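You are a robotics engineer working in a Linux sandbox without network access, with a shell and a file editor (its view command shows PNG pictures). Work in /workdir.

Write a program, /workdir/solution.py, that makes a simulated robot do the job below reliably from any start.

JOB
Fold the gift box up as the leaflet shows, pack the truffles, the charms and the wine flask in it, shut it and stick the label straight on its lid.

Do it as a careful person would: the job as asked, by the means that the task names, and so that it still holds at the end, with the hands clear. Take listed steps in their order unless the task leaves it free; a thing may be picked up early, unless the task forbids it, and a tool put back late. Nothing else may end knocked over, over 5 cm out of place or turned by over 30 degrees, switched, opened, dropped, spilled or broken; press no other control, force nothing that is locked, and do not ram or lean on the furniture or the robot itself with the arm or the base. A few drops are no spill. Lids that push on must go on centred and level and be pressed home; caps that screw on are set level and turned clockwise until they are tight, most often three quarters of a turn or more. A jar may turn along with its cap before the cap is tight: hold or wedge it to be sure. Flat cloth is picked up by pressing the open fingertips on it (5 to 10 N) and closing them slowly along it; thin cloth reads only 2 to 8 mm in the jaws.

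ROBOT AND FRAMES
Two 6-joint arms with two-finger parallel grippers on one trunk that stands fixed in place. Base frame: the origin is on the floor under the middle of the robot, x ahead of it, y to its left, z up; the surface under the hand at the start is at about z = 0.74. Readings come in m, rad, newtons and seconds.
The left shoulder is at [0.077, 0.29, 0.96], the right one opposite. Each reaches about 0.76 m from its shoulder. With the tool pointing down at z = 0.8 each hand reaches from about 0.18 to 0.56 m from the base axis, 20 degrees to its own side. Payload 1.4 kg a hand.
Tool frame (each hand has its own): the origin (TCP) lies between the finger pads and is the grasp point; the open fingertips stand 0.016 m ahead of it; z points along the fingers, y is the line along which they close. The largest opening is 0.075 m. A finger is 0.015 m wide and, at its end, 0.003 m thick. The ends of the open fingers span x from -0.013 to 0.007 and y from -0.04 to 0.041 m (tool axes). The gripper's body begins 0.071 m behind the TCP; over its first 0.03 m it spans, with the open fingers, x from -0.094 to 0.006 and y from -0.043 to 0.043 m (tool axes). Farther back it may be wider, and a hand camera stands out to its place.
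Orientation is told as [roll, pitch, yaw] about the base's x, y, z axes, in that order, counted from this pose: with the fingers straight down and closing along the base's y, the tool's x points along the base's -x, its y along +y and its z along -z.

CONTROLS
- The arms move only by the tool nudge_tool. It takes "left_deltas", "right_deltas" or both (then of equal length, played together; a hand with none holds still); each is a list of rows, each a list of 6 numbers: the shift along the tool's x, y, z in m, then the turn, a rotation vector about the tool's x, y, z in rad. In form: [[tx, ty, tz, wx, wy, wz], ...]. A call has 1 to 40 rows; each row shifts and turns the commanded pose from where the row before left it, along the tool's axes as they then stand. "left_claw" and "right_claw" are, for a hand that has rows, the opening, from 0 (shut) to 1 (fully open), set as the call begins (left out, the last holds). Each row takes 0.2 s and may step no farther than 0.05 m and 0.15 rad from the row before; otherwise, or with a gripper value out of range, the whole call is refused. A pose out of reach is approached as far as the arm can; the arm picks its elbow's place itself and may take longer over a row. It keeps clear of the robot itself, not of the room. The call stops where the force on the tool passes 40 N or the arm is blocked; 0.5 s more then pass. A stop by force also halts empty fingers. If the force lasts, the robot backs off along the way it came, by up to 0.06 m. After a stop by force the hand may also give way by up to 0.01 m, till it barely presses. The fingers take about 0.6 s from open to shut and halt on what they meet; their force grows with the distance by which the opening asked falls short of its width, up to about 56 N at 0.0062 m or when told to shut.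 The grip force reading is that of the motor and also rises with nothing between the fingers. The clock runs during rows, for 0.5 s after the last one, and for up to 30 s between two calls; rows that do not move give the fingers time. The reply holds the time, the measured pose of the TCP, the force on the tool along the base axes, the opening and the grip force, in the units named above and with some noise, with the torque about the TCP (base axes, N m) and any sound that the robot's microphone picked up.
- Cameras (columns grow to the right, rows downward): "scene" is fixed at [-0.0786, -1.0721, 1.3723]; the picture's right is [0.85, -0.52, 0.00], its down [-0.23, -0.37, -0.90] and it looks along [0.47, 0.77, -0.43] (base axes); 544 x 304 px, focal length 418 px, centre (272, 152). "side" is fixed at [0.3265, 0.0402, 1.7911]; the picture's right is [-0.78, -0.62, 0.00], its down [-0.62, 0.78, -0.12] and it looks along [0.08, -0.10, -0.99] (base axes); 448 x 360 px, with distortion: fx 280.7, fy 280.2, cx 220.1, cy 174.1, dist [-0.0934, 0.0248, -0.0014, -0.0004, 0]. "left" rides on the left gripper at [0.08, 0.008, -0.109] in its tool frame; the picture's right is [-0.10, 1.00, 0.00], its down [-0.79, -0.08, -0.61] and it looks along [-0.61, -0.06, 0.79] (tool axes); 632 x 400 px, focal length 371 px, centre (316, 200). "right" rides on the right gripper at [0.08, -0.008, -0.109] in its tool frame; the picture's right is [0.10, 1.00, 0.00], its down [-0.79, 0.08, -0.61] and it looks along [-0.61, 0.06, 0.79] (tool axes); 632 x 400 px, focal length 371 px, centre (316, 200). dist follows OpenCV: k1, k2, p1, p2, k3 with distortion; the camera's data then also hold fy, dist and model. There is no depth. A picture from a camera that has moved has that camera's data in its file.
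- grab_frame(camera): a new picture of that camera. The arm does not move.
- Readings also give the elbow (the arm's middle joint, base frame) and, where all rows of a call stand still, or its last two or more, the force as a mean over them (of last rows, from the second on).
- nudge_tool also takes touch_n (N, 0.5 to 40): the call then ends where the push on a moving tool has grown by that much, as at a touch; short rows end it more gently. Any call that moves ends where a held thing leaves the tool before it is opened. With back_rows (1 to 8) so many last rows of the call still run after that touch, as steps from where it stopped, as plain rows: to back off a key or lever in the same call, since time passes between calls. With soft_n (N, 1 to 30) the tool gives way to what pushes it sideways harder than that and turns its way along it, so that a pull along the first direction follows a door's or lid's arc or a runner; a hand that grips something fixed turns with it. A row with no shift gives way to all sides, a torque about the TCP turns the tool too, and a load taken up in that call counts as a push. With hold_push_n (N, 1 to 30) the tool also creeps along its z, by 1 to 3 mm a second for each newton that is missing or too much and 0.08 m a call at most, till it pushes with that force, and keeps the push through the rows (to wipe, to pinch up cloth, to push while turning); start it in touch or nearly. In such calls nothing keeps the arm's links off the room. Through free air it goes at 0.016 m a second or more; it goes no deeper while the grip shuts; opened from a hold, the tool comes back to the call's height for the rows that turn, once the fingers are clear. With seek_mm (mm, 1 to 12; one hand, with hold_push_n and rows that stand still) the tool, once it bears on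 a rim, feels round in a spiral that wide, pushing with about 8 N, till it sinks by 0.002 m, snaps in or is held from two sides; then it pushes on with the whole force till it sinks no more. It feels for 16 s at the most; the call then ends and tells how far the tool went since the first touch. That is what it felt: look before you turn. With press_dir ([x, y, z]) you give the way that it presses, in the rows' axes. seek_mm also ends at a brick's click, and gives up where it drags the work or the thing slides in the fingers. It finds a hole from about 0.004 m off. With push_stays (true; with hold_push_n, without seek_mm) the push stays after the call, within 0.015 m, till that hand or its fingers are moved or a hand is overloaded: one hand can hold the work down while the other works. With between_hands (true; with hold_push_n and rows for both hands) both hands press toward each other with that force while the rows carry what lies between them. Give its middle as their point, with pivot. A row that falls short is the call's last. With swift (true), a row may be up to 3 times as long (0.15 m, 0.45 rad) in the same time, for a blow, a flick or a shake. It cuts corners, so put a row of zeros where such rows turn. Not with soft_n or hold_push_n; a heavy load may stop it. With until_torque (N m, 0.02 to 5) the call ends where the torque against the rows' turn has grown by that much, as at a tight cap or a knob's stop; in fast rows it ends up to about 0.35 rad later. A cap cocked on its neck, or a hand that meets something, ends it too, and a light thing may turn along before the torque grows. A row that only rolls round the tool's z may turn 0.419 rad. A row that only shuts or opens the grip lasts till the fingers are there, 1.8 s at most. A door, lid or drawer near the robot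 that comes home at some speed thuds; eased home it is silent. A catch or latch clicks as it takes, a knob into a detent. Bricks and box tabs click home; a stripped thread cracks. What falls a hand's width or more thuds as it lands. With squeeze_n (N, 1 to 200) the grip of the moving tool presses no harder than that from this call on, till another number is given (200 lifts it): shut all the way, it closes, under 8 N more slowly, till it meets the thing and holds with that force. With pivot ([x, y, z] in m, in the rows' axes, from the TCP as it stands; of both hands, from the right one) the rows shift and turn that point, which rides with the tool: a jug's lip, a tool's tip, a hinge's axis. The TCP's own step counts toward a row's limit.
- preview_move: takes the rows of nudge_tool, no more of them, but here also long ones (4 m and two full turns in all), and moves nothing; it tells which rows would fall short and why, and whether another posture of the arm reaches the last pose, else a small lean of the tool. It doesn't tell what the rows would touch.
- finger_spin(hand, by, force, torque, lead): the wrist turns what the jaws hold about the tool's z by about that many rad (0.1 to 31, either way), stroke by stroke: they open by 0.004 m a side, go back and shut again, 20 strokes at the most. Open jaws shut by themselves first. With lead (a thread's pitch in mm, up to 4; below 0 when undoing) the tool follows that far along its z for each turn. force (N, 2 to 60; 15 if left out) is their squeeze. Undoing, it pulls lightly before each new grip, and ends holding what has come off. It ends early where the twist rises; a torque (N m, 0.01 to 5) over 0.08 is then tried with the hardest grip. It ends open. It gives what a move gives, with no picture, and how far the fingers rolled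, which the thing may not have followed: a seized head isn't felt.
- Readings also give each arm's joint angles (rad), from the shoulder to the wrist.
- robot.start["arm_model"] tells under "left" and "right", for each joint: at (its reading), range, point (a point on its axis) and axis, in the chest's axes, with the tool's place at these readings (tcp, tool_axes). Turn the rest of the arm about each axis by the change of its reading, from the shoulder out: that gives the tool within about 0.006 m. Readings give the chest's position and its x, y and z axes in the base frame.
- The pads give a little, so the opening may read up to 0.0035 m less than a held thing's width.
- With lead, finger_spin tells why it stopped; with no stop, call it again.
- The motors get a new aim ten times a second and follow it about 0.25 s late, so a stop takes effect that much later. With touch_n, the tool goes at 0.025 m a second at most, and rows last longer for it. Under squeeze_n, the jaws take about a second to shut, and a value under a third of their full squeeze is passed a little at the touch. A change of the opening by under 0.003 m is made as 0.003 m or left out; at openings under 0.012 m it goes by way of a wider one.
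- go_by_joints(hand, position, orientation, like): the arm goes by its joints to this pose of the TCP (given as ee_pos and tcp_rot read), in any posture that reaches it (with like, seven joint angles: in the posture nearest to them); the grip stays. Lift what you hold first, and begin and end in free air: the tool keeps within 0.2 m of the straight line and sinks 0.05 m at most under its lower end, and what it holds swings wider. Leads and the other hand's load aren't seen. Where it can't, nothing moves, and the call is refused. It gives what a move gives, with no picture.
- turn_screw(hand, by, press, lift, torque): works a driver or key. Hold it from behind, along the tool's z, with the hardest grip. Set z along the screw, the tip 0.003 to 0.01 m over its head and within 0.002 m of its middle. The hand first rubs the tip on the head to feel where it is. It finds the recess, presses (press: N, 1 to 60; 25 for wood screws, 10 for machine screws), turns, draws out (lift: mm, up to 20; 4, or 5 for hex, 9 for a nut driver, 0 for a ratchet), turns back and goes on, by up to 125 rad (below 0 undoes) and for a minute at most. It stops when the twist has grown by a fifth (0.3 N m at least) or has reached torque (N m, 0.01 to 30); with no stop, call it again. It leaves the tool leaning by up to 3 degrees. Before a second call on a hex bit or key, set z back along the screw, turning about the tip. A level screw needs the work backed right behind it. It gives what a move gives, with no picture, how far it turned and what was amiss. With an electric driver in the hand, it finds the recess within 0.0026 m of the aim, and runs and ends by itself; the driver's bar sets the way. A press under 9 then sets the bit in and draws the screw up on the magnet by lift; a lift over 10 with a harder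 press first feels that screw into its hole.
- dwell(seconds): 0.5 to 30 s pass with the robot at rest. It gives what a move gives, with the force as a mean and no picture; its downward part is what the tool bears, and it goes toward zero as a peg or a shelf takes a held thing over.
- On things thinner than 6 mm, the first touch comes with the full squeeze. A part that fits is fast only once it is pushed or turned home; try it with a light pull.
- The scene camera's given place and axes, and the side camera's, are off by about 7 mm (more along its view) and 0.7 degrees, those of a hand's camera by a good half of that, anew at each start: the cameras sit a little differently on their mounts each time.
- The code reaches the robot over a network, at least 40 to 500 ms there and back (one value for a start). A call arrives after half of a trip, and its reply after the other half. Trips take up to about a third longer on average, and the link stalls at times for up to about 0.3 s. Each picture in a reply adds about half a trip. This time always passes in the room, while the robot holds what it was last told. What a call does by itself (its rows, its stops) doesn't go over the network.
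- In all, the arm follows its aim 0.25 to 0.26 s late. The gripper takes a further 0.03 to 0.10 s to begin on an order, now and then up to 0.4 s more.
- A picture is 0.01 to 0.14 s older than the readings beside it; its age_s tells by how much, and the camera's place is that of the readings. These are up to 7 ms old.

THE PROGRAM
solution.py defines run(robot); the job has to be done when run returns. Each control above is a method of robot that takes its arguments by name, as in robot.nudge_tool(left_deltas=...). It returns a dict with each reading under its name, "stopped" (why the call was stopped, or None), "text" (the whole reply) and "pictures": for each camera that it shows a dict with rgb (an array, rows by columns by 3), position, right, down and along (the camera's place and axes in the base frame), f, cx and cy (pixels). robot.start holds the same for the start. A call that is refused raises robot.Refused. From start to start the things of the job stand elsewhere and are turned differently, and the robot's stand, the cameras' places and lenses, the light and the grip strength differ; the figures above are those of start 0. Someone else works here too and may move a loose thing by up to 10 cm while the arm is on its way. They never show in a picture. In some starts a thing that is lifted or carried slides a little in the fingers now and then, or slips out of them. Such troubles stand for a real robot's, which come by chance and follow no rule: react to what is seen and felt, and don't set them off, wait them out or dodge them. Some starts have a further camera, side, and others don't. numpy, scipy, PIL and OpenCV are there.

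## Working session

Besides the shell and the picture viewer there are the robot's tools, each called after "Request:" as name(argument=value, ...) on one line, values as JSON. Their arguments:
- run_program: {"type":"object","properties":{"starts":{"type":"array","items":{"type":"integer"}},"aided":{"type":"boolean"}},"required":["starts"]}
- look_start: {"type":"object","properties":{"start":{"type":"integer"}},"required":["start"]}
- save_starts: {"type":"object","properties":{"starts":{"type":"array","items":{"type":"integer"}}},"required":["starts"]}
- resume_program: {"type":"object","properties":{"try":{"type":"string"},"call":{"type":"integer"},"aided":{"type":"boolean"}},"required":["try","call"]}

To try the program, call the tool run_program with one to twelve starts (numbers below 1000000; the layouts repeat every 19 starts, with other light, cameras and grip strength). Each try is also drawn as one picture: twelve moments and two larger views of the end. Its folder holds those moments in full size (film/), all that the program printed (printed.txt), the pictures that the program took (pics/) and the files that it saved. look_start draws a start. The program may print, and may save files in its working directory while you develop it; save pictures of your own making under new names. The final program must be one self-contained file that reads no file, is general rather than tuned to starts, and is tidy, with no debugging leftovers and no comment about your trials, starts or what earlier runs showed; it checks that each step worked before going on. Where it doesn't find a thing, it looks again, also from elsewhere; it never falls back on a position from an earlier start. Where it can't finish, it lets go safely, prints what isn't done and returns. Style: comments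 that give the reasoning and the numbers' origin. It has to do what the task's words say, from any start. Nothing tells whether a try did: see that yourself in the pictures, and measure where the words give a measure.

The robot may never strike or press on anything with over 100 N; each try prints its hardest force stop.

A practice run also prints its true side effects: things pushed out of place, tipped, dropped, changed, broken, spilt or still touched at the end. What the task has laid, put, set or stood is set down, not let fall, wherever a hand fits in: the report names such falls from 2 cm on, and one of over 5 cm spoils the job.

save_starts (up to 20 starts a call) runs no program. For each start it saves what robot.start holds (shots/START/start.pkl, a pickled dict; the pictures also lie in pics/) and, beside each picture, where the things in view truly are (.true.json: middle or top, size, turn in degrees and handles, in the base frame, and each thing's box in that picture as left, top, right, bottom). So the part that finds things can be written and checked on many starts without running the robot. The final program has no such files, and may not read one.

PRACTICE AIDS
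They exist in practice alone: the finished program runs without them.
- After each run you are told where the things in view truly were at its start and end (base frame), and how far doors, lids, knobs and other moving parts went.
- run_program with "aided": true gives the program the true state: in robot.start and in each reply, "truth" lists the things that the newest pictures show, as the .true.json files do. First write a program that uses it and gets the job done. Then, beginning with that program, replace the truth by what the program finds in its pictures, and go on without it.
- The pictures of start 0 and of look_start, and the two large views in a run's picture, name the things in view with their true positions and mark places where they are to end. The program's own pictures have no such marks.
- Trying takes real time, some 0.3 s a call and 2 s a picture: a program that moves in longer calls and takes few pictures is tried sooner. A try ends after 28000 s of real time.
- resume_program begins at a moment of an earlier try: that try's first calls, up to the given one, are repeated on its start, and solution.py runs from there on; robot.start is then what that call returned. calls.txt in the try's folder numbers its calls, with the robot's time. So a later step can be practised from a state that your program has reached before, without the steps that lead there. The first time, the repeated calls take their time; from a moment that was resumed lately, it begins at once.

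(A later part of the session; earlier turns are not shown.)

Request:
run_program(starts=[218,220,222,224,225,227,210,216,217,219])

```text
start 218: the program ran to its end; ended at 884 s after 409 calls; force stops 0; side effects: none; picture: runs/129_start218/film.png
truly, at the start (base frame, m): gift box middle [0.432, -0.109, 0.741], turned -71.0 degrees; truffles middle [0.419, 0.245, 0.753], turned -94.0 degrees; gift box inside top [0.436, -0.108, 0.743], turned -71.0 degrees; charms middle [0.335, 0.251, 0.753], turned -94.0 degrees; wine flask middle [0.504, 0.239, 0.755], turned -4.0 degrees; label middle [0.365, -0.444, 0.815], turned -109.0 degrees; gift box left inner wall middle [0.364, 0.085, 0.741], turned to 0.0 degrees (shut 90.0, open 0.0); gift box left wall top middle [0.377, 0.049, 0.741], turned to 0.0 degrees (shut 90.0, open 0.0); gift box front wall middle [0.345, -0.139, 0.741], turned to 0.0 degrees (shut 90.0, open 0.0); gift box left front ear middle [0.309, -0.03, 0.741], turned to -0.0 degrees (shut 90.0, open 0.0); gift box left outer wall middle [0.39, 0.013, 0.741], turned to -0.0 degrees (shut 90.0, open 0.0); gift tray middle [0.419, 0.245, 0.746], turned -94.0 degrees; gift box left back ear middle [0.48, 0.029, 0.741], turned to 0.0 degrees (shut 90.0, open 0.0); gift box right front ear middle [0.384, -0.248, 0.741], turned to -0.0 degrees (shut 90.0, open 0.0); gift box back wall middle [0.519, -0.079, 0.741], turned to -0.0 degrees (shut 90.0, open 0.0); gift box right outer wall middle [0.475, -0.231, 0.741], turned to -0.0 degrees (shut 90.0, open 0.0)
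truly, at the end (base frame, m): gift box middle [0.336, 0.001, 0.741], turned -81.0 degrees; truffles middle [0.337, 0.011, 0.751], turned -81.0 degrees; gift box inside top [0.34, 0.001, 0.743], turned -81.0 degrees; charms middle [0.337, -0.001, 0.768], turned -82.0 degrees; wine flask middle [0.335, 0.006, 0.786], turned 8.0 degrees; label middle [0.338, -0.018, 0.812], turned -82.0 degrees; gift tray middle [0.419, 0.245, 0.746], turned -94.0 degrees; label feeder middle [0.406, -0.458, 0.777], turned -109.0 degrees; gift box right wall top middle [0.35, -0.088, 0.812], turned to 93.1 degrees (shut 90.0, open 0.0); gift box left wall top middle [0.323, 0.09, 0.812], turned to 91.3 degrees (shut 90.0, open 0.0); gift box right outer wall middle [0.351, -0.092, 0.777], turned to 89.6 degrees (shut 90.0, open 0.0); gift box left outer wall middle [0.322, 0.093, 0.777], turned to 89.6 degrees (shut 90.0, open 0.0); gift box left back ear middle [0.353, 0.094, 0.775], turned to 89.5 degrees (shut 90.0, open 0.0); gift box right inner wall middle [0.35, -0.085, 0.777], turned to 86.3 degrees (shut 90.0, open 0.0); gift box right lid wing middle [0.351, -0.079, 0.784], turned to 93.4 degrees (shut 90.0, open 0.0); gift box left inner wall middle [0.323, 0.086, 0.777], turned to 88.1 degrees (shut 90.0, open 0.0)
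truly, parts that move: gift box left inner wall turns from 90 (shut) to 0 (open) degrees: 0 at the start, 0 to 110.4 on the way, 88.1 at the end; gift box left wall top turns from 90 (shut) to 0 (open) degrees: 0 at the start, 0 to 94.3 on the way, 91.3 at the end; gift box front wall turns from 90 (shut) to 0 (open) degrees: 0 at the start, -44.5 to 150.3 on the way, 89.4 at the end; gift box left front ear turns from 90 (shut) to 0 (open) degrees: -0 at the start, -39.1 to 143.7 on the way, 89.5 at the end; gift box left outer wall turns from 90 (shut) to 0 (open) degrees: -0 at the start, -0.8 to 90.4 on the way, 89.6 at the end; gift box left back ear turns from 90 (shut) to 0 (open) degrees: 0 at the start, 0 to 129.1 on the way, 89.5 at the end; gift box right front ear turns from 90 (shut) to 0 (open) degrees: -0 at the start, -40.8 to 149 on the way, 89.5 at the end; gift box back wall turns from 90 (shut) to 0 (open) degrees: -0 at the start, -0.1 to 139.3 on the way, 91 at the end

start 220: the program ran to its end; ended at 862 s after 399 calls; force stops 0; side effects: none; picture: runs/129_start220/film.png
truly, at the start (base frame, m): gift box middle [0.414, -0.035, 0.741], turned -122.0 degrees; truffles middle [0.423, 0.36, 0.753], turned -98.0 degrees; gift box inside top [0.418, -0.037, 0.743], turned -122.0 degrees; charms middle [0.339, 0.372, 0.753], turned -98.0 degrees; wine flask middle [0.507, 0.347, 0.755], turned -8.0 degrees; label middle [0.447, -0.317, 0.815], turned -121.0 degrees; label feeder middle [0.484, -0.339, 0.777], turned -121.0 degrees; gift box right inner wall middle [0.307, -0.21, 0.741], turned to 0.0 degrees (shut 90.0, open 0.0); gift box right wall top middle [0.327, -0.178, 0.741], turned to 0.0 degrees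 (shut 90.0, open 0.0); gift tray middle [0.423, 0.36, 0.746], turned -98.0 degrees; gift box right back ear middle [0.431, -0.18, 0.741], turned to 0.0 degrees (shut 90.0, open 0.0); gift box right outer wall middle [0.347, -0.144, 0.741], turned to -0.0 degrees (shut 90.0, open 0.0); gift box right lid wing middle [0.513, -0.222, 0.741], turned to 0.0 degrees (shut 90.0, open 0.0); gift box right front ear middle [0.277, -0.085, 0.741], turned to -0.0 degrees (shut 90.0, open 0.0)
truly, at the end (base frame, m): gift box middle [0.335, -0.012, 0.741], turned -82.0 degrees; truffles middle [0.329, 0.01, 0.751], turned -86.0 degrees; gift box inside top [0.339, -0.012, 0.743], turned -82.0 degrees; charms middle [0.334, -0.001, 0.768], turned -84.0 degrees; wine flask middle [0.291, 0.006, 0.766], turned 125.0 degrees; label middle [0.344, -0.031, 0.812], turned -83.0 degrees; gift tray middle [0.423, 0.36, 0.746], turned -98.0 degrees; label feeder middle [0.484, -0.339, 0.777], turned -121.0 degrees; gift box right wall top middle [0.348, -0.102, 0.812], turned to 92.9 degrees (shut 90.0, open 0.0); gift box right front ear middle [0.316, -0.106, 0.776], turned to 89.5 degrees (shut 90.0, open 0.0); gift box right outer wall middle [0.348, -0.105, 0.777], turned to 89.6 degrees (shut 90.0, open 0.0); gift box left wall top middle [0.323, 0.077, 0.812], turned to 92.4 degrees (shut 90.0, open 0.0); gift box right inner wall middle [0.347, -0.098, 0.777], turned to 86.6 degrees (shut 90.0, open 0.0); gift box right lid wing middle [0.348, -0.093, 0.784], turned to 90.1 degrees (shut 90.0, open 0.0); gift box right back ear middle [0.378, -0.097, 0.775], turned to 89.5 degrees (shut 90.0, open 0.0); gift box left outer wall middle [0.323, 0.08, 0.777], turned to 89.6 degrees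 (shut 90.0, open 0.0)
truly, parts that move: gift box right inner wall turns from 90 (shut) to 0 (open) degrees: 0 at the start, -0.1 to 105.7 on the way, 86.6 at the end; gift box right wall top turns from 90 (shut) to 0 (open) degrees: 0 at the start, 0 to 99.3 on the way, 92.9 at the end; gift box right back ear turns from 90 (shut) to 0 (open) degrees: 0 at the start, -1.6 to 144 on the way, 89.5 at the end; gift box right outer wall turns from 90 (shut) to 0 (open) degrees: -0 at the start, -4 to 90.4 on the way, 89.6 at the end; gift box right lid wing turns from 90 (shut) to 0 (open) degrees: 0 at the start, -1.3 to 158.3 on the way, 90.1 at the end; gift box right front ear turns from 90 (shut) to 0 (open) degrees: -0 at the start, -34.2 to 146.2 on the way, 89.5 at the end; gift box left front ear turns from 90 (shut) to 0 (open) degrees: -0 at the start, -32.6 to 148.6 on the way, 89.5 at the end; gift box left inner wall turns from 90 (shut) to 0 (open) degrees: 0 at the start, -0.1 to 110.9 on the way, 87 at the end

start 222: the program ran to its end; ended at 883 s after 394 calls; force stops 0; side effects: none; picture: runs/129_start222/film.png
truly, at the start (base frame, m): gift box middle [0.362, -0.05, 0.741], turned -108.0 degrees; truffles middle [0.423, 0.322, 0.753], turned -73.0 degrees; gift box inside top [0.366, -0.051, 0.743], turned -108.0 degrees; charms middle [0.342, 0.297, 0.753], turned -73.0 degrees; wine flask middle [0.505, 0.347, 0.755], turned 17.0 degrees; label middle [0.386, -0.453, 0.815], turned -71.0 degrees; gift box right outer wall middle [0.322, -0.173, 0.741], turned to -0.0 degrees (shut 90.0, open 0.0); gift box right front ear middle [0.24, -0.132, 0.741], turned to -0.0 degrees (shut 90.0, open 0.0); gift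 box left inner wall middle [0.425, 0.146, 0.741], turned to 0.0 degrees (shut 90.0, open 0.0); gift box right wall top middle [0.311, -0.21, 0.741], turned to 0.0 degrees (shut 90.0, open 0.0); gift box front wall middle [0.275, -0.022, 0.741], turned to 0.0 degrees (shut 90.0, open 0.0); gift box left wall top middle [0.413, 0.11, 0.741], turned to 0.0 degrees (shut 90.0, open 0.0); gift box left front ear middle [0.311, 0.087, 0.741], turned to -0.0 degrees (shut 90.0, open 0.0); gift box right back ear middle [0.413, -0.188, 0.741], turned to 0.0 degrees (shut 90.0, open 0.0); gift box left outer wall middle [0.401, 0.073, 0.741], turned to -0.0 degrees (shut 90.0, open 0.0); gift box back wall middle [0.45, -0.078, 0.741], turned to -0.0 degrees (shut 90.0, open 0.0)
truly, at the end (base frame, m): gift box middle [0.388, 0.019, 0.741], turned -72.0 degrees; truffles middle [0.385, 0.03, 0.751], turned -72.0 degrees; gift box inside top [0.392, 0.02, 0.743], turned -72.0 degrees; charms middle [0.388, 0.019, 0.768], turned -72.0 degrees; wine flask middle [0.387, 0.026, 0.786], turned 18.0 degrees; label middle [0.391, -0.001, 0.812], turned -73.0 degrees; gift tray middle [0.423, 0.322, 0.746], turned -73.0 degrees; label feeder middle [0.427, -0.439, 0.777], turned -71.0 degrees; gift box left wall top middle [0.361, 0.105, 0.812], turned to 92.1 degrees (shut 90.0, open 0.0); gift box left outer wall middle [0.36, 0.108, 0.777], turned to 89.6 degrees (shut 90.0, open 0.0); gift box left back ear middle [0.39, 0.114, 0.775], turned to 89.5 degrees (shut 90.0, open 0.0); gift box left inner wall middle [0.362, 0.101, 0.777], turned to 87.4 degrees (shut 90.0, open 0.0); gift box left lid wing middle [0.365, 0.097, 0.784], turned to 91.6 degrees (shut 90.0, open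 0.0); gift box left front ear middle [0.331, 0.095, 0.776], turned to 89.5 degrees (shut 90.0, open 0.0); gift box right front ear middle [0.386, -0.077, 0.776], turned to 89.5 degrees (shut 90.0, open 0.0); gift box right wall top middle [0.416, -0.067, 0.812], turned to 92.9 degrees (shut 90.0, open 0.0)
truly, parts that move: gift box right outer wall turns from 90 (shut) to 0 (open) degrees: -0 at the start, -3.9 to 90.4 on the way, 89.6 at the end; gift box right front ear turns from 90 (shut) to 0 (open) degrees: -0 at the start, -34.4 to 144.5 on the way, 89.5 at the end; gift box left inner wall turns from 90 (shut) to 0 (open) degrees: 0 at the start, 0 to 111.1 on the way, 87.4 at the end; gift box right wall top turns from 90 (shut) to 0 (open) degrees: 0 at the start, 0 to 99 on the way, 92.9 at the end; gift box front wall turns from 90 (shut) to 0 (open) degrees: 0 at the start, -44.3 to 148.8 on the way, 89.4 at the end; gift box left wall top turns from 90 (shut) to 0 (open) degrees: 0 at the start, 0 to 94.3 on the way, 92.1 at the end; gift box left front ear turns from 90 (shut) to 0 (open) degrees: -0 at the start, -34.4 to 145.6 on the way, 89.5 at the end; gift box right back ear turns from 90 (shut) to 0 (open) degrees: 0 at the start, -0.9 to 142 on the way, 89.5 at the end

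start 224: the program ran to its end; ended at 939 s after 408 calls; force stops 0; side effects: none; picture: runs/129_start224/film.png
truly, at the start (base frame, m): gift box middle [0.344, -0.159, 0.741], turned -119.0 degrees; truffles middle [0.374, 0.256, 0.753], turned -101.0 degrees; gift box inside top [0.348, -0.161, 0.743], turned -119.0 degrees; charms middle [0.291, 0.273, 0.753], turned -101.0 degrees; wine flask middle [0.458, 0.239, 0.755], turned -11.0 degrees; label middle [0.351, -0.45, 0.815], turned -103.0 degrees; gift box left front ear middle [0.321, -0.014, 0.741], turned to -0.0 degrees (shut 90.0, open 0.0); gift box left inner wall middle [0.444, 0.021, 0.741], turned to 0.0 degrees (shut 90.0, open 0.0); gift tray middle [0.374, 0.256, 0.746], turned -101.0 degrees; gift box front wall middle [0.264, -0.114, 0.741], turned to 0.0 degrees (shut 90.0, open 0.0); gift box left wall top middle [0.426, -0.012, 0.741], turned to 0.0 degrees (shut 90.0, open 0.0); gift box left outer wall middle [0.407, -0.046, 0.741], turned to -0.0 degrees (shut 90.0, open 0.0); gift box right front ear middle [0.209, -0.216, 0.741], turned to -0.0 degrees (shut 90.0, open 0.0); gift box back wall middle [0.425, -0.204, 0.741], turned to -0.0 degrees (shut 90.0, open 0.0); gift box right outer wall middle [0.282, -0.272, 0.741], turned to -0.0 degrees (shut 90.0, open 0.0); gift box left back ear middle [0.48, -0.102, 0.741], turned to 0.0 degrees (shut 90.0, open 0.0)
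truly, at the end (base frame, m): gift box middle [0.334, 0.01, 0.741], turned -81.0 degrees; truffles middle [0.329, 0.022, 0.751], turned -81.0 degrees; gift box inside top [0.338, 0.011, 0.743], turned -81.0 degrees; charms middle [0.33, 0.01, 0.768], turned -81.0 degrees; wine flask middle [0.333, 0.013, 0.786], turned 9.0 degrees; label middle [0.339, -0.011, 0.812], turned -81.0 degrees; gift tray middle [0.374, 0.256, 0.746], turned -101.0 degrees; label feeder middle [0.393, -0.459, 0.777], turned -103.0 degrees; gift box left wall top middle [0.319, 0.099, 0.812], turned to 91.7 degrees (shut 90.0, open 0.0); gift box right wall top middle [0.348, -0.079, 0.812], turned to 93.0 degrees (shut 90.0, open 0.0); gift box left outer wall middle [0.319, 0.103, 0.777], turned to 89.6 degrees (shut 90.0, open 0.0); gift box left back ear middle [0.35, 0.104, 0.775], turned to 89.5 degrees (shut 90.0, open 0.0); gift box left lid wing middle [0.322, 0.092, 0.784], turned to 89.2 degrees (shut 90.0, open 0.0); gift box left inner wall middle [0.32, 0.096, 0.777], turned to 87.7 degrees (shut 90.0, open 0.0); gift box left front ear middle [0.288, 0.094, 0.776], turned to 89.5 degrees (shut 90.0, open 0.0); gift box right front ear middle [0.317, -0.084, 0.776], turned to 89.5 degrees (shut 90.0, open 0.0)
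truly, parts that move: gift box left front ear turns from 90 (shut) to 0 (open) degrees: -0 at the start, -44.3 to 148.9 on the way, 89.5 at the end; gift box left inner wall turns from 90 (shut) to 0 (open) degrees: 0 at the start, 0 to 108.8 on the way, 87.7 at the end; gift box front wall turns from 90 (shut) to 0 (open) degrees: 0 at the start, -46.6 to 151.4 on the way, 89.4 at the end; gift box left wall top turns from 90 (shut) to 0 (open) degrees: 0 at the start, 0 to 99 on the way, 91.7 at the end; gift box left outer wall turns from 90 (shut) to 0 (open) degrees: -0 at the start, -0.8 to 90.4 on the way, 89.6 at the end; gift box right front ear turns from 90 (shut) to 0 (open) degrees: -0 at the start, -44.9 to 147.3 on the way, 89.5 at the end; gift box back wall turns from 90 (shut) to 0 (open) degrees: -0 at the start, -0.1 to 139.5 on the way, 90.9 at the end; gift box right outer wall turns from 90 (shut) to 0 (open) degrees: -0 at the start, -4.2 to 90.4 on the way, 89.6 at the end

start 225: the program ran to its end; ended at 1051 s after 399 calls; force stops 0; side effects: none; picture: runs/129_start225/film.png
truly, at the start (base frame, m): gift box middle [0.325, 0.032, 0.741], turned -86.0 degrees; truffles middle [0.368, 0.409, 0.753], turned -76.0 degrees; gift box inside top [0.329, 0.032, 0.743], turned -86.0 degrees; charms middle [0.285, 0.388, 0.753], turned -76.0 degrees; wine flask middle [0.45, 0.429, 0.755], turned 14.0 degrees; label middle [0.327, -0.348, 0.815], turned -75.0 degrees; gift tray middle [0.368, 0.409, 0.746], turned -76.0 degrees; gift box front wall middle [0.233, 0.026, 0.741], turned to 0.0 degrees (shut 90.0, open 0.0); gift box right front ear middle [0.242, -0.089, 0.741], turned to -0.0 degrees (shut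 90.0, open 0.0); gift box right outer wall middle [0.333, -0.097, 0.741], turned to -0.0 degrees (shut 90.0, open 0.0); gift box right wall top middle [0.336, -0.136, 0.741], turned to 0.0 degrees (shut 90.0, open 0.0); gift box back wall middle [0.417, 0.038, 0.741], turned to -0.0 degrees (shut 90.0, open 0.0); gift box left front ear middle [0.227, 0.141, 0.741], turned to -0.0 degrees (shut 90.0, open 0.0); gift box right back ear middle [0.423, -0.077, 0.741], turned to 0.0 degrees (shut 90.0, open 0.0); gift box left inner wall middle [0.311, 0.238, 0.741], turned to 0.0 degrees (shut 90.0, open 0.0); gift box left outer wall middle [0.316, 0.161, 0.741], turned to -0.0 degrees (shut 90.0, open 0.0)
truly, at the end (base frame, m): gift box middle [0.367, 0.013, 0.741], turned -71.0 degrees; truffles middle [0.365, 0.024, 0.751], turned -72.0 degrees; charms middle [0.368, 0.015, 0.768], turned -71.0 degrees; wine flask middle [0.366, 0.019, 0.786], turned 18.0 degrees; label middle [0.374, -0.004, 0.812], turned -72.0 degrees; label feeder middle [0.368, -0.337, 0.777], turned -75.0 degrees; gift tray middle [0.368, 0.409, 0.746], turned -76.0 degrees; gift box left wall top middle [0.338, 0.099, 0.812], turned to 91.7 degrees (shut 90.0, open 0.0); gift box left outer wall middle [0.337, 0.102, 0.777], turned to 89.6 degrees (shut 90.0, open 0.0); gift box left back ear middle [0.368, 0.108, 0.775], turned to 89.5 degrees (shut 90.0, open 0.0); gift box left inner wall middle [0.34, 0.095, 0.777], turned to 87.7 degrees (shut 90.0, open 0.0); gift box left lid wing middle [0.343, 0.09, 0.784], turned to 92.7 degrees (shut 90.0, open 0.0); gift box left front ear middle [0.309, 0.089, 0.776], turned to 89.5 degrees (shut 90.0, open 0.0); gift box right wall top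 middle [0.396, -0.072, 0.812], turned to 92.9 degrees (shut 90.0, open 0.0); gift box right front ear middle [0.366, -0.082, 0.776], turned to 89.5 degrees (shut 90.0, open 0.0); gift box right outer wall middle [0.397, -0.075, 0.777], turned to 89.6 degrees (shut 90.0, open 0.0)
truly, parts that move: gift box front wall turns from 90 (shut) to 0 (open) degrees: 0 at the start, -40.3 to 146.6 on the way, 89.4 at the end; gift box right front ear turns from 90 (shut) to 0 (open) degrees: -0 at the start, -23 to 146.1 on the way, 89.5 at the end; gift box right outer wall turns from 90 (shut) to 0 (open) degrees: -0 at the start, -3.9 to 90.4 on the way, 89.6 at the end; gift box right wall top turns from 90 (shut) to 0 (open) degrees: 0 at the start, 0 to 99.4 on the way, 92.9 at the end; gift box back wall turns from 90 (shut) to 0 (open) degrees: -0 at the start, -0.1 to 138.5 on the way, 91 at the end; gift box left front ear turns from 90 (shut) to 0 (open) degrees: -0 at the start, -23 to 142.1 on the way, 89.5 at the end; gift box right back ear turns from 90 (shut) to 0 (open) degrees: 0 at the start, -0.3 to 145.6 on the way, 89.5 at the end; gift box left inner wall turns from 90 (shut) to 0 (open) degrees: 0 at the start, 0 to 110.4 on the way, 87.7 at the end

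start 227: the program ran to its end; ended at 884 s after 407 calls; force stops 0; side effects: none; picture: runs/129_start227/film.png
truly, at the start (base frame, m): gift box middle [0.342, -0.058, 0.741], turned -115.0 degrees; truffles middle [0.371, 0.358, 0.753], turned -83.0 degrees; gift box inside top [0.346, -0.06, 0.743], turned -115.0 degrees; charms middle [0.287, 0.347, 0.753], turned -83.0 degrees; wine flask middle [0.455, 0.369, 0.755], turned 7.0 degrees; label middle [0.316, -0.41, 0.815], turned -82.0 degrees; gift box front wall middle [0.259, -0.019, 0.741], turned to 0.0 degrees (shut 90.0, open 0.0); gift box right front ear middle [0.211, -0.123, 0.741], turned to -0.0 degrees (shut 90.0, open 0.0); gift box left front ear middle [0.31, 0.085, 0.741], turned to -0.0 degrees (shut 90.0, open 0.0); gift box right outer wall middle [0.287, -0.175, 0.741], turned to -0.0 degrees (shut 90.0, open 0.0); gift box left outer wall middle [0.397, 0.058, 0.741], turned to -0.0 degrees (shut 90.0, open 0.0); gift box back wall middle [0.425, -0.098, 0.741], turned to -0.0 degrees (shut 90.0, open 0.0); gift box right wall top middle [0.27, -0.21, 0.741], turned to 0.0 degrees (shut 90.0, open 0.0); gift tray middle [0.371, 0.358, 0.746], turned -83.0 degrees; gift box left wall top middle [0.414, 0.093, 0.741], turned to 0.0 degrees (shut 90.0, open 0.0); gift box right back ear middle [0.375, -0.201, 0.741], turned to 0.0 degrees (shut 90.0, open 0.0)
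truly, at the end (base frame, m): gift box middle [0.367, 0.006, 0.741], turned -70.0 degrees; truffles middle [0.363, 0.016, 0.751], turned -70.0 degrees; gift box inside top [0.37, 0.008, 0.743], turned -70.0 degrees; charms middle [0.367, 0.006, 0.768], turned -70.0 degrees; wine flask middle [0.364, 0.012, 0.786], turned 20.0 degrees; label middle [0.372, -0.012, 0.812], turned -70.0 degrees; label feeder middle [0.359, -0.404, 0.777], turned -82.0 degrees; gift tray middle [0.371, 0.358, 0.746], turned -83.0 degrees; gift box left wall top middle [0.335, 0.091, 0.812], turned to 91.5 degrees (shut 90.0, open 0.0); gift box left back ear middle [0.364, 0.101, 0.775], turned to 89.5 degrees (shut 90.0, open 0.0); gift box left outer wall middle [0.334, 0.094, 0.777], turned to 89.6 degrees (shut 90.0, open 0.0); gift box left inner wall middle [0.337, 0.087, 0.777], turned to 87.9 degrees (shut 90.0, open 0.0); gift box left lid wing middle [0.341, 0.083, 0.784], turned to 93.1 degrees (shut 90.0, open 0.0); gift box right wall top middle [0.398, -0.078, 0.812], turned to 93.1 degrees (shut 90.0, open 0.0); gift box right front ear middle [0.368, -0.089, 0.776], turned to 89.5 degrees (shut 90.0, open 0.0); gift box left front ear middle [0.306, 0.08, 0.776], turned to 89.5 degrees (shut 90.0, open 0.0)
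truly, parts that move: gift box front wall turns from 90 (shut) to 0 (open) degrees: 0 at the start, -41.6 to 147.7 on the way, 89.4 at the end; gift box right front ear turns from 90 (shut) to 0 (open) degrees: -0 at the start, -29.5 to 145.1 on the way, 89.5 at the end; gift box left front ear turns from 90 (shut) to 0 (open) degrees: -0 at the start, -28.5 to 145.8 on the way, 89.5 at the end; gift box right outer wall turns from 90 (shut) to 0 (open) degrees: -0 at the start, -4 to 90.4 on the way, 89.6 at the end; gift box left outer wall turns from 90 (shut) to 0 (open) degrees: -0 at the start, -0.8 to 90.4 on the way, 89.6 at the end; gift box back wall turns from 90 (shut) to 0 (open) degrees: -0 at the start, -0.1 to 138.7 on the way, 91 at the end; gift box right wall top turns from 90 (shut) to 0 (open) degrees: 0 at the start, 0 to 99.5 on the way, 93.1 at the end; gift box left wall top turns from 90 (shut) to 0 (open) degrees: 0 at the start, 0 to 96.4 on the way, 91.5 at the end

start 210: the program ran to its end; ended at 896 s after 408 calls; force stops 0; side effects: none; picture: runs/129_start210/film.png
truly, at the start (base frame, m): gift box middle [0.324, -0.036, 0.741], turned -121.0 degrees; truffles middle [0.369, 0.286, 0.753], turned -81.0 degrees; gift box inside top [0.328, -0.038, 0.743], turned -121.0 degrees; charms middle [0.285, 0.274, 0.753], turned -81.0 degrees; wine flask middle [0.453, 0.299, 0.755], turned 9.0 degrees; label middle [0.338, -0.446, 0.815], turned -64.0 degrees; gift tray middle [0.369, 0.286, 0.746], turned -81.0 degrees; gift box right outer wall middle [0.258, -0.146, 0.741], turned to -0.0 degrees (shut 90.0, open 0.0); gift box right back ear middle [0.343, -0.181, 0.741], turned to 0.0 degrees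 (shut 90.0, open 0.0); gift box back wall middle [0.403, -0.083, 0.741], turned to -0.0 degrees (shut 90.0, open 0.0); gift box right wall top middle [0.238, -0.179, 0.741], turned to 0.0 degrees (shut 90.0, open 0.0); gift box left inner wall middle [0.431, 0.141, 0.741], turned to 0.0 degrees (shut 90.0, open 0.0); gift box left wall top middle [0.411, 0.108, 0.741], turned to 0.0 degrees (shut 90.0, open 0.0); gift box right front ear middle [0.187, -0.087, 0.741], turned to -0.0 degrees (shut 90.0, open 0.0); gift box left front ear middle [0.306, 0.11, 0.741], turned to -0.0 degrees (shut 90.0, open 0.0); gift box front wall middle [0.246, 0.012, 0.741], turned to 0.0 degrees (shut 90.0, open 0.0)
truly, at the end (base frame, m): gift box middle [0.333, -0.024, 0.741], turned -84.0 degrees; truffles middle [0.328, -0.01, 0.751], turned -85.0 degrees; gift box inside top [0.337, -0.023, 0.743], turned -84.0 degrees; charms middle [0.334, -0.022, 0.768], turned -84.0 degrees; wine flask middle [0.333, -0.017, 0.786], turned 6.0 degrees; label middle [0.335, -0.045, 0.812], turned -84.0 degrees; label feeder middle [0.377, -0.427, 0.777], turned -64.0 degrees; gift tray middle [0.369, 0.289, 0.746], turned -83.0 degrees; gift box right wall top middle [0.343, -0.113, 0.812], turned to 93.0 degrees (shut 90.0, open 0.0); gift box right front ear middle [0.311, -0.117, 0.776], turned to 89.5 degrees (shut 90.0, open 0.0); gift box right outer wall middle [0.343, -0.117, 0.777], turned to 89.6 degrees (shut 90.0, open 0.0); gift box right inner wall middle [0.342, -0.11, 0.777], turned to 86.4 degrees (shut 90.0, open 0.0); gift box right lid wing middle [0.343, -0.104, 0.784], turned to 92.7 degrees (shut 90.0, open 0.0); gift box right back ear middle [0.373, -0.11,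 0.775], turned to 89.5 degrees (shut 90.0, open 0.0); gift box left wall top middle [0.323, 0.066, 0.812], turned to 91.7 degrees (shut 90.0, open 0.0); gift box left outer wall middle [0.322, 0.069, 0.777], turned to 89.6 degrees (shut 90.0, open 0.0)
truly, parts that move: gift box right outer wall turns from 90 (shut) to 0 (open) degrees: -0 at the start, -3.9 to 90.4 on the way, 89.6 at the end; gift box right back ear turns from 90 (shut) to 0 (open) degrees: 0 at the start, -0.6 to 143.3 on the way, 89.5 at the end; gift box back wall turns from 90 (shut) to 0 (open) degrees: -0 at the start, -0.1 to 138.8 on the way, 91 at the end; gift box right wall top turns from 90 (shut) to 0 (open) degrees: 0 at the start, 0 to 99.6 on the way, 93 at the end; gift box left inner wall turns from 90 (shut) to 0 (open) degrees: 0 at the start, -0.1 to 110.5 on the way, 87.8 at the end; gift box left wall top turns from 90 (shut) to 0 (open) degrees: 0 at the start, -0.1 to 95.2 on the way, 91.7 at the end; gift box right front ear turns from 90 (shut) to 0 (open) degrees: -0 at the start, -23.6 to 141.2 on the way, 89.5 at the end; gift box left front ear turns from 90 (shut) to 0 (open) degrees: -0 at the start, -23.6 to 146.1 on the way, 89.5 at the end

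start 216: the program ran to its end; ended at 915 s after 388 calls; force stops 0; side effects: none; picture: runs/129_start216/film.png
truly, at the start (base frame, m): gift box middle [0.383, 0.025, 0.741], turned -70.0 degrees; truffles middle [0.388, 0.352, 0.753], turned 74.0 degrees; gift box inside top [0.387, 0.026, 0.743], turned -70.0 degrees; charms middle [0.47, 0.328, 0.753], turned 74.0 degrees; wine flask middle [0.306, 0.376, 0.755], turned 164.0 degrees; label middle [0.395, -0.358, 0.815], turned -105.0 degrees; gift box front wall middle [0.297, -0.007, 0.741], turned to 0.0 degrees (shut 90.0, open 0.0); gift tray middle [0.388, 0.352, 0.746], turned 74.0 degrees; gift box right front ear middle [0.338, -0.115, 0.741], turned to -0.0 degrees (shut 90.0, open 0.0); gift box left inner wall middle [0.313, 0.218, 0.741], turned to 0.0 degrees (shut 90.0, open 0.0); gift box left wall top middle [0.326, 0.182, 0.741], turned to 0.0 degrees (shut 90.0, open 0.0); gift box left front ear middle [0.259, 0.102, 0.741], turned to -0.0 degrees (shut 90.0, open 0.0); gift box right outer wall middle [0.428, -0.097, 0.741], turned to -0.0 degrees (shut 90.0, open 0.0); gift box left outer wall middle [0.339, 0.146, 0.741], turned to -0.0 degrees (shut 90.0, open 0.0); gift box left back ear middle [0.429, 0.164, 0.741], turned to 0.0 degrees (shut 90.0, open 0.0); gift box right wall top middle [0.441, -0.133, 0.741], turned to 0.0 degrees (shut 90.0, open 0.0)
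truly, at the end (base frame, m): gift box middle [0.323, 0.0, 0.741], turned -85.0 degrees; truffles middle [0.325, 0.012, 0.751], turned -85.0 degrees; gift box inside top [0.327, 0.001, 0.743], turned -85.0 degrees; charms middle [0.324, -0.001, 0.768], turned 95.0 degrees; wine flask middle [0.322, 0.01, 0.786], turned 4.0 degrees; label middle [0.324, -0.018, 0.812], turned -86.0 degrees; label feeder middle [0.437, -0.369, 0.777], turned -105.0 degrees; gift tray middle [0.388, 0.352, 0.746], turned 74.0 degrees; gift box left wall top middle [0.316, 0.09, 0.812], turned to 92.0 degrees (shut 90.0, open 0.0); gift box right wall top middle [0.331, -0.09, 0.812], turned to 92.9 degrees (shut 90.0, open 0.0); gift box right outer wall middle [0.331, -0.093, 0.777], turned to 89.6 degrees (shut 90.0, open 0.0); gift box left outer wall middle [0.315, 0.094, 0.777], turned to 89.6 degrees (shut 90.0, open 0.0); gift box left back ear middle [0.346, 0.093, 0.775], turned to 89.5 degrees (shut 90.0, open 0.0); gift box right inner wall middle [0.331, -0.086, 0.777], turned to 86.5 degrees (shut 90.0, open 0.0); gift box left lid wing middle [0.318, 0.082, 0.784], turned to 89.5 degrees (shut 90.0, open 0.0); gift box left inner wall middle [0.316, 0.086, 0.777], turned to 87.5 degrees (shut 90.0, open 0.0)
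truly, parts that move: gift box front wall turns from 90 (shut) to 0 (open) degrees: 0 at the start, -43.9 to 146.7 on the way, 89.4 at the end; gift box right front ear turns from 90 (shut) to 0 (open) degrees: -0 at the start, -23.1 to 144 on the way, 89.5 at the end; gift box left inner wall turns from 90 (shut) to 0 (open) degrees: 0 at the start, 0 to 111.5 on the way, 87.5 at the end; gift box left wall top turns from 90 (shut) to 0 (open) degrees: 0 at the start, 0 to 94.3 on the way, 92 at the end; gift box left front ear turns from 90 (shut) to 0 (open) degrees: -0 at the start, -23.1 to 147.2 on the way, 89.5 at the end; gift box right outer wall turns from 90 (shut) to 0 (open) degrees: -0 at the start, -4.1 to 90.4 on the way, 89.6 at the end; gift box left outer wall turns from 90 (shut) to 0 (open) degrees: -0 at the start, -0.8 to 90.4 on the way, 89.6 at the end; gift box left back ear turns from 90 (shut) to 0 (open) degrees: 0 at the start, 0 to 124.1 on the way, 89.5 at the end

start 217: the program ran to its end; ended at 899 s after 391 calls; force stops 1, the hardest at 40 N; side effects: none; picture: runs/129_start217/film.png
truly, at the start (base frame, m): gift box middle [0.369, -0.036, 0.741], turned -59.0 degrees; truffles middle [0.466, 0.289, 0.753], turned -86.0 degrees; gift box inside top [0.373, -0.034, 0.743], turned -59.0 degrees; charms middle [0.381, 0.283, 0.753], turned -86.0 degrees; wine flask middle [0.55, 0.294, 0.755], turned 4.0 degrees; label middle [0.464, -0.389, 0.815], turned -124.0 degrees; gift box front wall middle [0.29, -0.083, 0.741], turned to 0.0 degrees (shut 90.0, open 0.0); gift box right front ear middle [0.35, -0.182, 0.741], turned to -0.0 degrees (shut 90.0, open 0.0); gift box left inner wall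 middle [0.264, 0.141, 0.741], turned to 0.0 degrees (shut 90.0, open 0.0); gift box left wall top middle [0.284, 0.108, 0.741], turned to -0.0 degrees (shut 90.0, open 0.0); gift box left front ear middle [0.233, 0.017, 0.741], turned to -0.0 degrees (shut 90.0, open 0.0); gift box left outer wall middle [0.304, 0.075, 0.741], turned to -0.0 degrees (shut 90.0, open 0.0); gift box right outer wall middle [0.435, -0.147, 0.741], turned to -0.0 degrees (shut 90.0, open 0.0); gift box left back ear middle [0.389, 0.109, 0.741], turned to 0.0 degrees (shut 90.0, open 0.0); gift box back wall middle [0.449, 0.01, 0.741], turned to -0.0 degrees (shut 90.0, open 0.0); gift box right wall top middle [0.455, -0.181, 0.741], turned to 0.0 degrees (shut 90.0, open 0.0)
truly, at the end (base frame, m): gift box middle [0.336, 0.006, 0.741], turned -80.0 degrees; truffles middle [0.337, 0.016, 0.751], turned -80.0 degrees; gift box inside top [0.34, 0.007, 0.743], turned -80.0 degrees; wine flask middle [0.336, 0.015, 0.786], turned 7.0 degrees; label middle [0.339, -0.011, 0.812], turned -81.0 degrees; gift tray middle [0.466, 0.289, 0.746], turned -86.0 degrees; gift box left wall top middle [0.321, 0.095, 0.812], turned to 92.7 degrees (shut 90.0, open 0.0); gift box right wall top middle [0.351, -0.083, 0.812], turned to 92.9 degrees (shut 90.0, open 0.0); label feeder middle [0.5, -0.412, 0.777], turned -124.0 degrees; gift box left outer wall middle [0.32, 0.098, 0.777], turned to 89.6 degrees (shut 90.0, open 0.0); gift box right outer wall middle [0.351, -0.086, 0.777], turned to 89.6 degrees (shut 90.0, open 0.0); gift box left back ear middle [0.351, 0.1, 0.775], turned to 89.5 degrees (shut 90.0, open 0.0); gift box right inner wall middle [0.35, -0.079, 0.777], turned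 to 86.5 degrees (shut 90.0, open 0.0); gift box left inner wall middle [0.321, 0.091, 0.777], turned to 86.8 degrees (shut 90.0, open 0.0); gift box left lid wing middle [0.324, 0.087, 0.784], turned to 91.0 degrees (shut 90.0, open 0.0); gift box right lid wing middle [0.351, -0.073, 0.784], turned to 92.1 degrees (shut 90.0, open 0.0)
truly, parts that move: gift box front wall turns from 90 (shut) to 0 (open) degrees: 0 at the start, -47.9 to 145 on the way, 89.4 at the end; gift box right front ear turns from 90 (shut) to 0 (open) degrees: -0 at the start, -18.8 to 146.1 on the way, 89.5 at the end; gift box left inner wall turns from 90 (shut) to 0 (open) degrees: 0 at the start, 0 to 113.4 on the way, 86.8 at the end; gift box left wall top turns from 90 (shut) to 0 (open) degrees: -0 at the start, -0 to 94.5 on the way, 92.7 at the end; gift box left front ear turns from 90 (shut) to 0 (open) degrees: -0 at the start, -18.8 to 144 on the way, 89.5 at the end; gift box left outer wall turns from 90 (shut) to 0 (open) degrees: -0 at the start, -0.8 to 90.4 on the way, 89.6 at the end; gift box right outer wall turns from 90 (shut) to 0 (open) degrees: -0 at the start, -4.1 to 90.4 on the way, 89.6 at the end; gift box left back ear turns from 90 (shut) to 0 (open) degrees: 0 at the start, 0 to 127.4 on the way, 89.5 at the end

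start 219: the program ran to its end; ended at 955 s after 405 calls; force stops 0; side effects: none; picture: runs/129_start219/film.png
truly, at the start (base frame, m): gift box middle [0.268, -0.057, 0.741], turned -101.0 degrees; truffles middle [0.369, 0.296, 0.753], turned -98.0 degrees; gift box inside top [0.272, -0.057, 0.743], turned -101.0 degrees; charms middle [0.285, 0.308, 0.753], turned -98.0 degrees; wine flask middle [0.453, 0.283, 0.755], turned -8.0 degrees; label middle [0.305, -0.456, 0.815], turned -85.0 degrees; gift box back wall middle [0.359, -0.075, 0.741], turned to -0.0 degrees (shut 90.0, open 0.0); gift box right back ear middle [0.335, -0.187, 0.741], turned to 0.0 degrees (shut 90.0, open 0.0); gift box right outer wall middle [0.243, -0.183, 0.741], turned to -0.0 degrees (shut 90.0, open 0.0); gift box lid middle [0.447, -0.092, 0.741], turned to -0.0 degrees (shut 90.0, open 0.0); gift box right lid wing middle [0.426, -0.198, 0.741], turned to 0.0 degrees (shut 90.0, open 0.0); gift tray middle [0.369, 0.296, 0.746], turned -98.0 degrees; gift box left inner wall middle [0.309, 0.146, 0.741], turned to 0.0 degrees (shut 90.0, open 0.0); gift box right wall top middle [0.236, -0.221, 0.741], turned to 0.0 degrees (shut 90.0, open 0.0); gift box left back ear middle [0.38, 0.039, 0.741], turned to 0.0 degrees (shut 90.0, open 0.0); gift box front wall middle [0.178, -0.039, 0.741], turned to 0.0 degrees (shut 90.0, open 0.0)
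truly, at the end (base frame, m): gift box middle [0.364, 0.008, 0.741], turned -69.0 degrees; truffles middle [0.36, 0.018, 0.751], turned -69.0 degrees; gift box inside top [0.368, 0.009, 0.743], turned -69.0 degrees; charms middle [0.363, 0.01, 0.768], turned -69.0 degrees; wine flask middle [0.36, 0.016, 0.786], turned 22.0 degrees; label middle [0.371, -0.013, 0.812], turned -69.0 degrees; gift tray middle [0.369, 0.296, 0.746], turned -98.0 degrees; label feeder middle [0.348, -0.453, 0.777], turned -85.0 degrees; gift box left wall top middle [0.331, 0.092, 0.812], turned to 91.7 degrees (shut 90.0, open 0.0); gift box left back ear middle [0.36, 0.103, 0.775], turned to 89.5 degrees (shut 90.0, open 0.0); gift box left outer wall middle [0.33, 0.095, 0.777], turned to 89.6 degrees (shut 90.0, open 0.0); gift box left lid wing middle [0.336, 0.085, 0.784], turned to 89.5 degrees (shut 90.0, open 0.0); gift box left inner wall middle [0.333, 0.088, 0.777], turned to 87.7 degrees (shut 90.0, open 0.0); gift box left front ear middle [0.302, 0.08, 0.776], turned to 89.5 degrees (shut 90.0, open 0.0); gift box right front ear middle [0.368, -0.088, 0.776], turned to 89.5 degrees (shut 90.0, open 0.0); gift box right wall top middle [0.397, -0.076, 0.812], turned to 92.9 degrees (shut 90.0, open 0.0)
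truly, parts that move: gift box back wall turns from 90 (shut) to 0 (open) degrees: -0 at the start, -0.1 to 139 on the way, 91 at the end; gift box right back ear turns from 90 (shut) to 0 (open) degrees: 0 at the start, -0.5 to 142.3 on the way, 89.5 at the end; gift box right outer wall turns from 90 (shut) to 0 (open) degrees: -0 at the start, -4.2 to 90.3 on the way, 89.6 at the end; gift box lid turns from 90 (shut) to 0 (open) degrees: -0 at the start, -33.3 to 91.5 on the way, 91.4 at the end; gift box right lid wing turns from 90 (shut) to 0 (open) degrees: 0 at the start, -1.5 to 153.6 on the way, 89.2 at the end; gift box left inner wall turns from 90 (shut) to 0 (open) degrees: 0 at the start, 0 to 110.1 on the way, 87.7 at the end; gift box right wall top turns from 90 (shut) to 0 (open) degrees: 0 at the start, -0.1 to 98.3 on the way, 92.9 at the end; gift box left back ear turns from 90 (shut) to 0 (open) degrees: 0 at the start, 0 to 131.3 on the way, 89.5 at the end
```

```bash
cd /workdir; for d in runs/129_*; do echo $d $(wc -c < $d/printed.txt) $(head -c 300 $d/printed.txt); done; ls runs/129_start220 runs/129_start220/film; ls runs/129_start220/pics | wc -l; sed -n 240,330p runs/129_start220/calls.txt | cut -c1-150
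```

```text
runs/129_start210 0
runs/129_start216 0
runs/129_start217 0
runs/129_start218 0
runs/129_start219 0
runs/129_start220 0
runs/129_start222 0
runs/129_start224 0
runs/129_start225 0
runs/129_start227 0
runs/129_start220:
calls.txt
film
film.png
pics
printed.txt
solution.py

runs/129_start220/film:
00_0s.png
01_56s.png
02_117s.png
03_177s.png
04_251s.png
05_394s.png
06_459s.png
07_570s.png
08_649s.png
09_726s.png
10_818s.png
11_862s.png
204
240 517.7 s grab_frame
241 522.1 s nudge_tool
242 522.2 s grab_frame
243 524.9 s nudge_tool
244 525.0 s grab_frame
245 526.9 s nudge_tool
246 529.8 s nudge_tool
247 531.6 s nudge_tool
248 535.0 s nudge_tool
249 535.1 s grab_frame
250 537.8 s nudge_tool
251 540.2 s nudge_tool
252 542.5 s nudge_tool
253 545.1 s nudge_tool
254 545.2 s grab_frame
255 547.0 s nudge_tool
256 549.4 s nudge_tool
257 549.5 s grab_frame
258 549.6 s grab_frame
259 553.7 s nudge_tool
260 553.8 s grab_frame
261 557.8 s nudge_tool
262 557.8 s grab_frame
263 560.6 s nudge_tool
264 560.6 s grab_frame
265 562.5 s nudge_tool
266 565.3 s nudge_tool
267 567.1 s nudge_tool
268 570.3 s nudge_tool
269 570.3 s grab_frame
270 573.0 s nudge_tool
271 575.1 s nudge_tool
272 577.3 s nudge_tool
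273 579.9 s nudge_tool
274 579.9 s grab_frame
275 581.8 s nudge_tool
276 584.2 s nudge_tool
277 584.2 s grab_frame
278 584.3 s grab_frame
279 588.5 s nudge_tool
280 588.5 s grab_frame
281 592.6 s nudge_tool
282 592.6 s grab_frame
283 595.3 s nudge_tool
284 595.3 s grab_frame
285 597.2 s nudge_tool
286 600.3 s nudge_tool
287 602.1 s nudge_tool
288 605.9 s nudge_tool
289 606.0 s grab_frame
290 608.6 s nudge_tool
291 610.6 s nudge_tool
292 612.6 s nudge_tool
293 615.3 s nudge_tool
294 615.4 s grab_frame
295 617.2 s nudge_tool
296 620.2 s nudge_tool
297 620.2 s grab_frame
298 620.4 s grab_frame
299 624.1 s nudge_tool
300 626.6 s nudge_tool
301 628.1 s nudge_tool
302 629.1 s nudge_tool
303 642.6 s nudge_tool
304 644.6 s nudge_tool
305 649.0 s nudge_tool
306 649.0 s grab_frame
307 649.1 s grab_frame
308 654.6 s nudge_tool
309 659.1 s nudge_tool
310 662.7 s dwell
311 665.9 s nudge_tool
312 669.8 s nudge_tool
313 669.9 s grab_frame
314 670.0 s grab_frame
315 675.0 s nudge_tool
316 676.6 s nudge_tool
317 677.8 s nudge_tool
318 678.9 s nudge_tool
319 681.5 s nudge_tool
320 682.3 s nudge_tool
321 687.1 s nudge_tool
322 687.1 s grab_frame
323 687.2 s grab_frame
324 692.5 s nudge_tool
325 696.9 s nudge_tool
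326 700.5 s dwell
327 703.7 s nudge_tool
328 707.7 s nudge_tool
329 707.7 s grab_frame
330 707.8 s grab_frame
```

View /workdir/runs/129_start220/film.png

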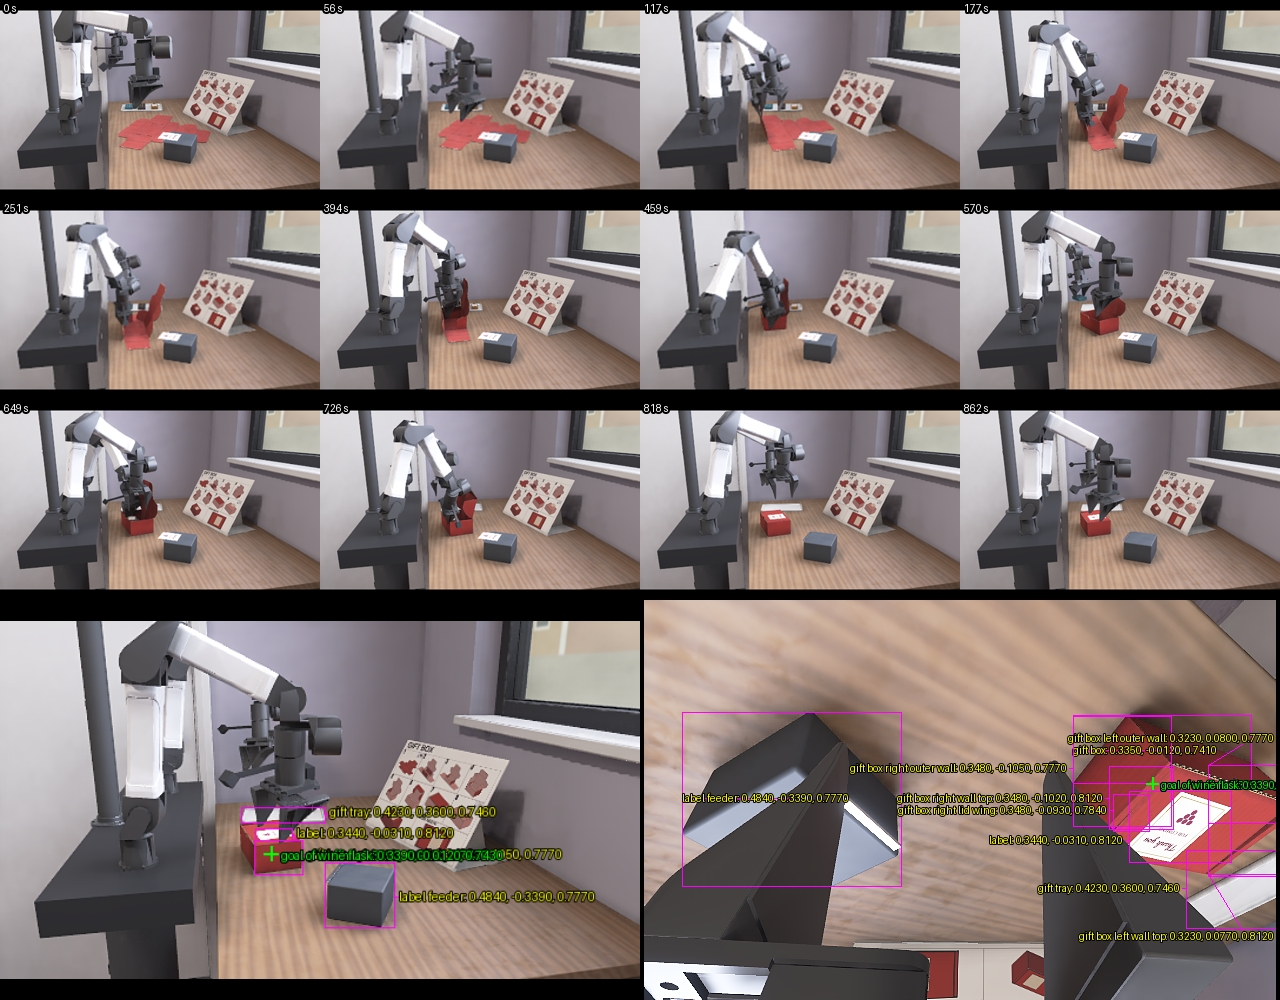

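```bash
cd /workdir; ls runs/129_start220/pics/*.png | sed 's/.*\///' | tr '\n' ' ' | cut -c600-1700; cat > tools/sheet.py <<'EOF'
import sys,cv2,glob,numpy as np
run=sys.argv[1];ims=[]
for n in sys.argv[2:]:
    f=sorted(glob.glob('/workdir/runs/%s/pics/%s*.png'%(run,n)))[0];im=cv2.resize(cv2.imread(f),(474,300))
    cv2.putText(im,f.split('/')[-1][:-4],(4,16),0,.55,(0,255,255),1);ims.append(im)
while len(ims)%3: ims.append(0*ims[0])
cv2.imwrite('/workdir/v/a.png',np.vstack([np.hstack(ims[i:i+3]) for i in range(0,len(ims),3)]))
EOF
```

```text
173_left.png 174_scene.png 201_right.png 202_scene.png 209_right.png 210_scene.png 216_right.png 217_scene.png 226_right.png 227_scene.png 270_left.png 271_scene.png 273_left.png 275_left.png 277_left.png 282_scene.png 287_left.png 290_left.png 291_scene.png 293_left.png 295_left.png 297_left.png 302_scene.png 307_left.png 310_left.png 311_scene.png 313_left.png 315_left.png 317_left.png 322_scene.png 327_left.png 330_left.png 331_scene.png 339_right.png 340_scene.png 346_right.png 347_scene.png 355_left.png 356_scene.png 362_left.png 363_scene.png 371_left.png 372_scene.png 377_left.png 378_scene.png 388_left.png 389_scene.png 392_right.png 393_scene.png 395_right.png 396_scene.png 398_right.png 408_left.png 409_scene.png 414_right.png 415_scene.png 429_right.png 430_scene.png 
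```

```bash
cd /workdir; python3 tools/sheet.py 129_start220 287 290 297 307 317 327 330 339 355
```

```text
(no output)
```

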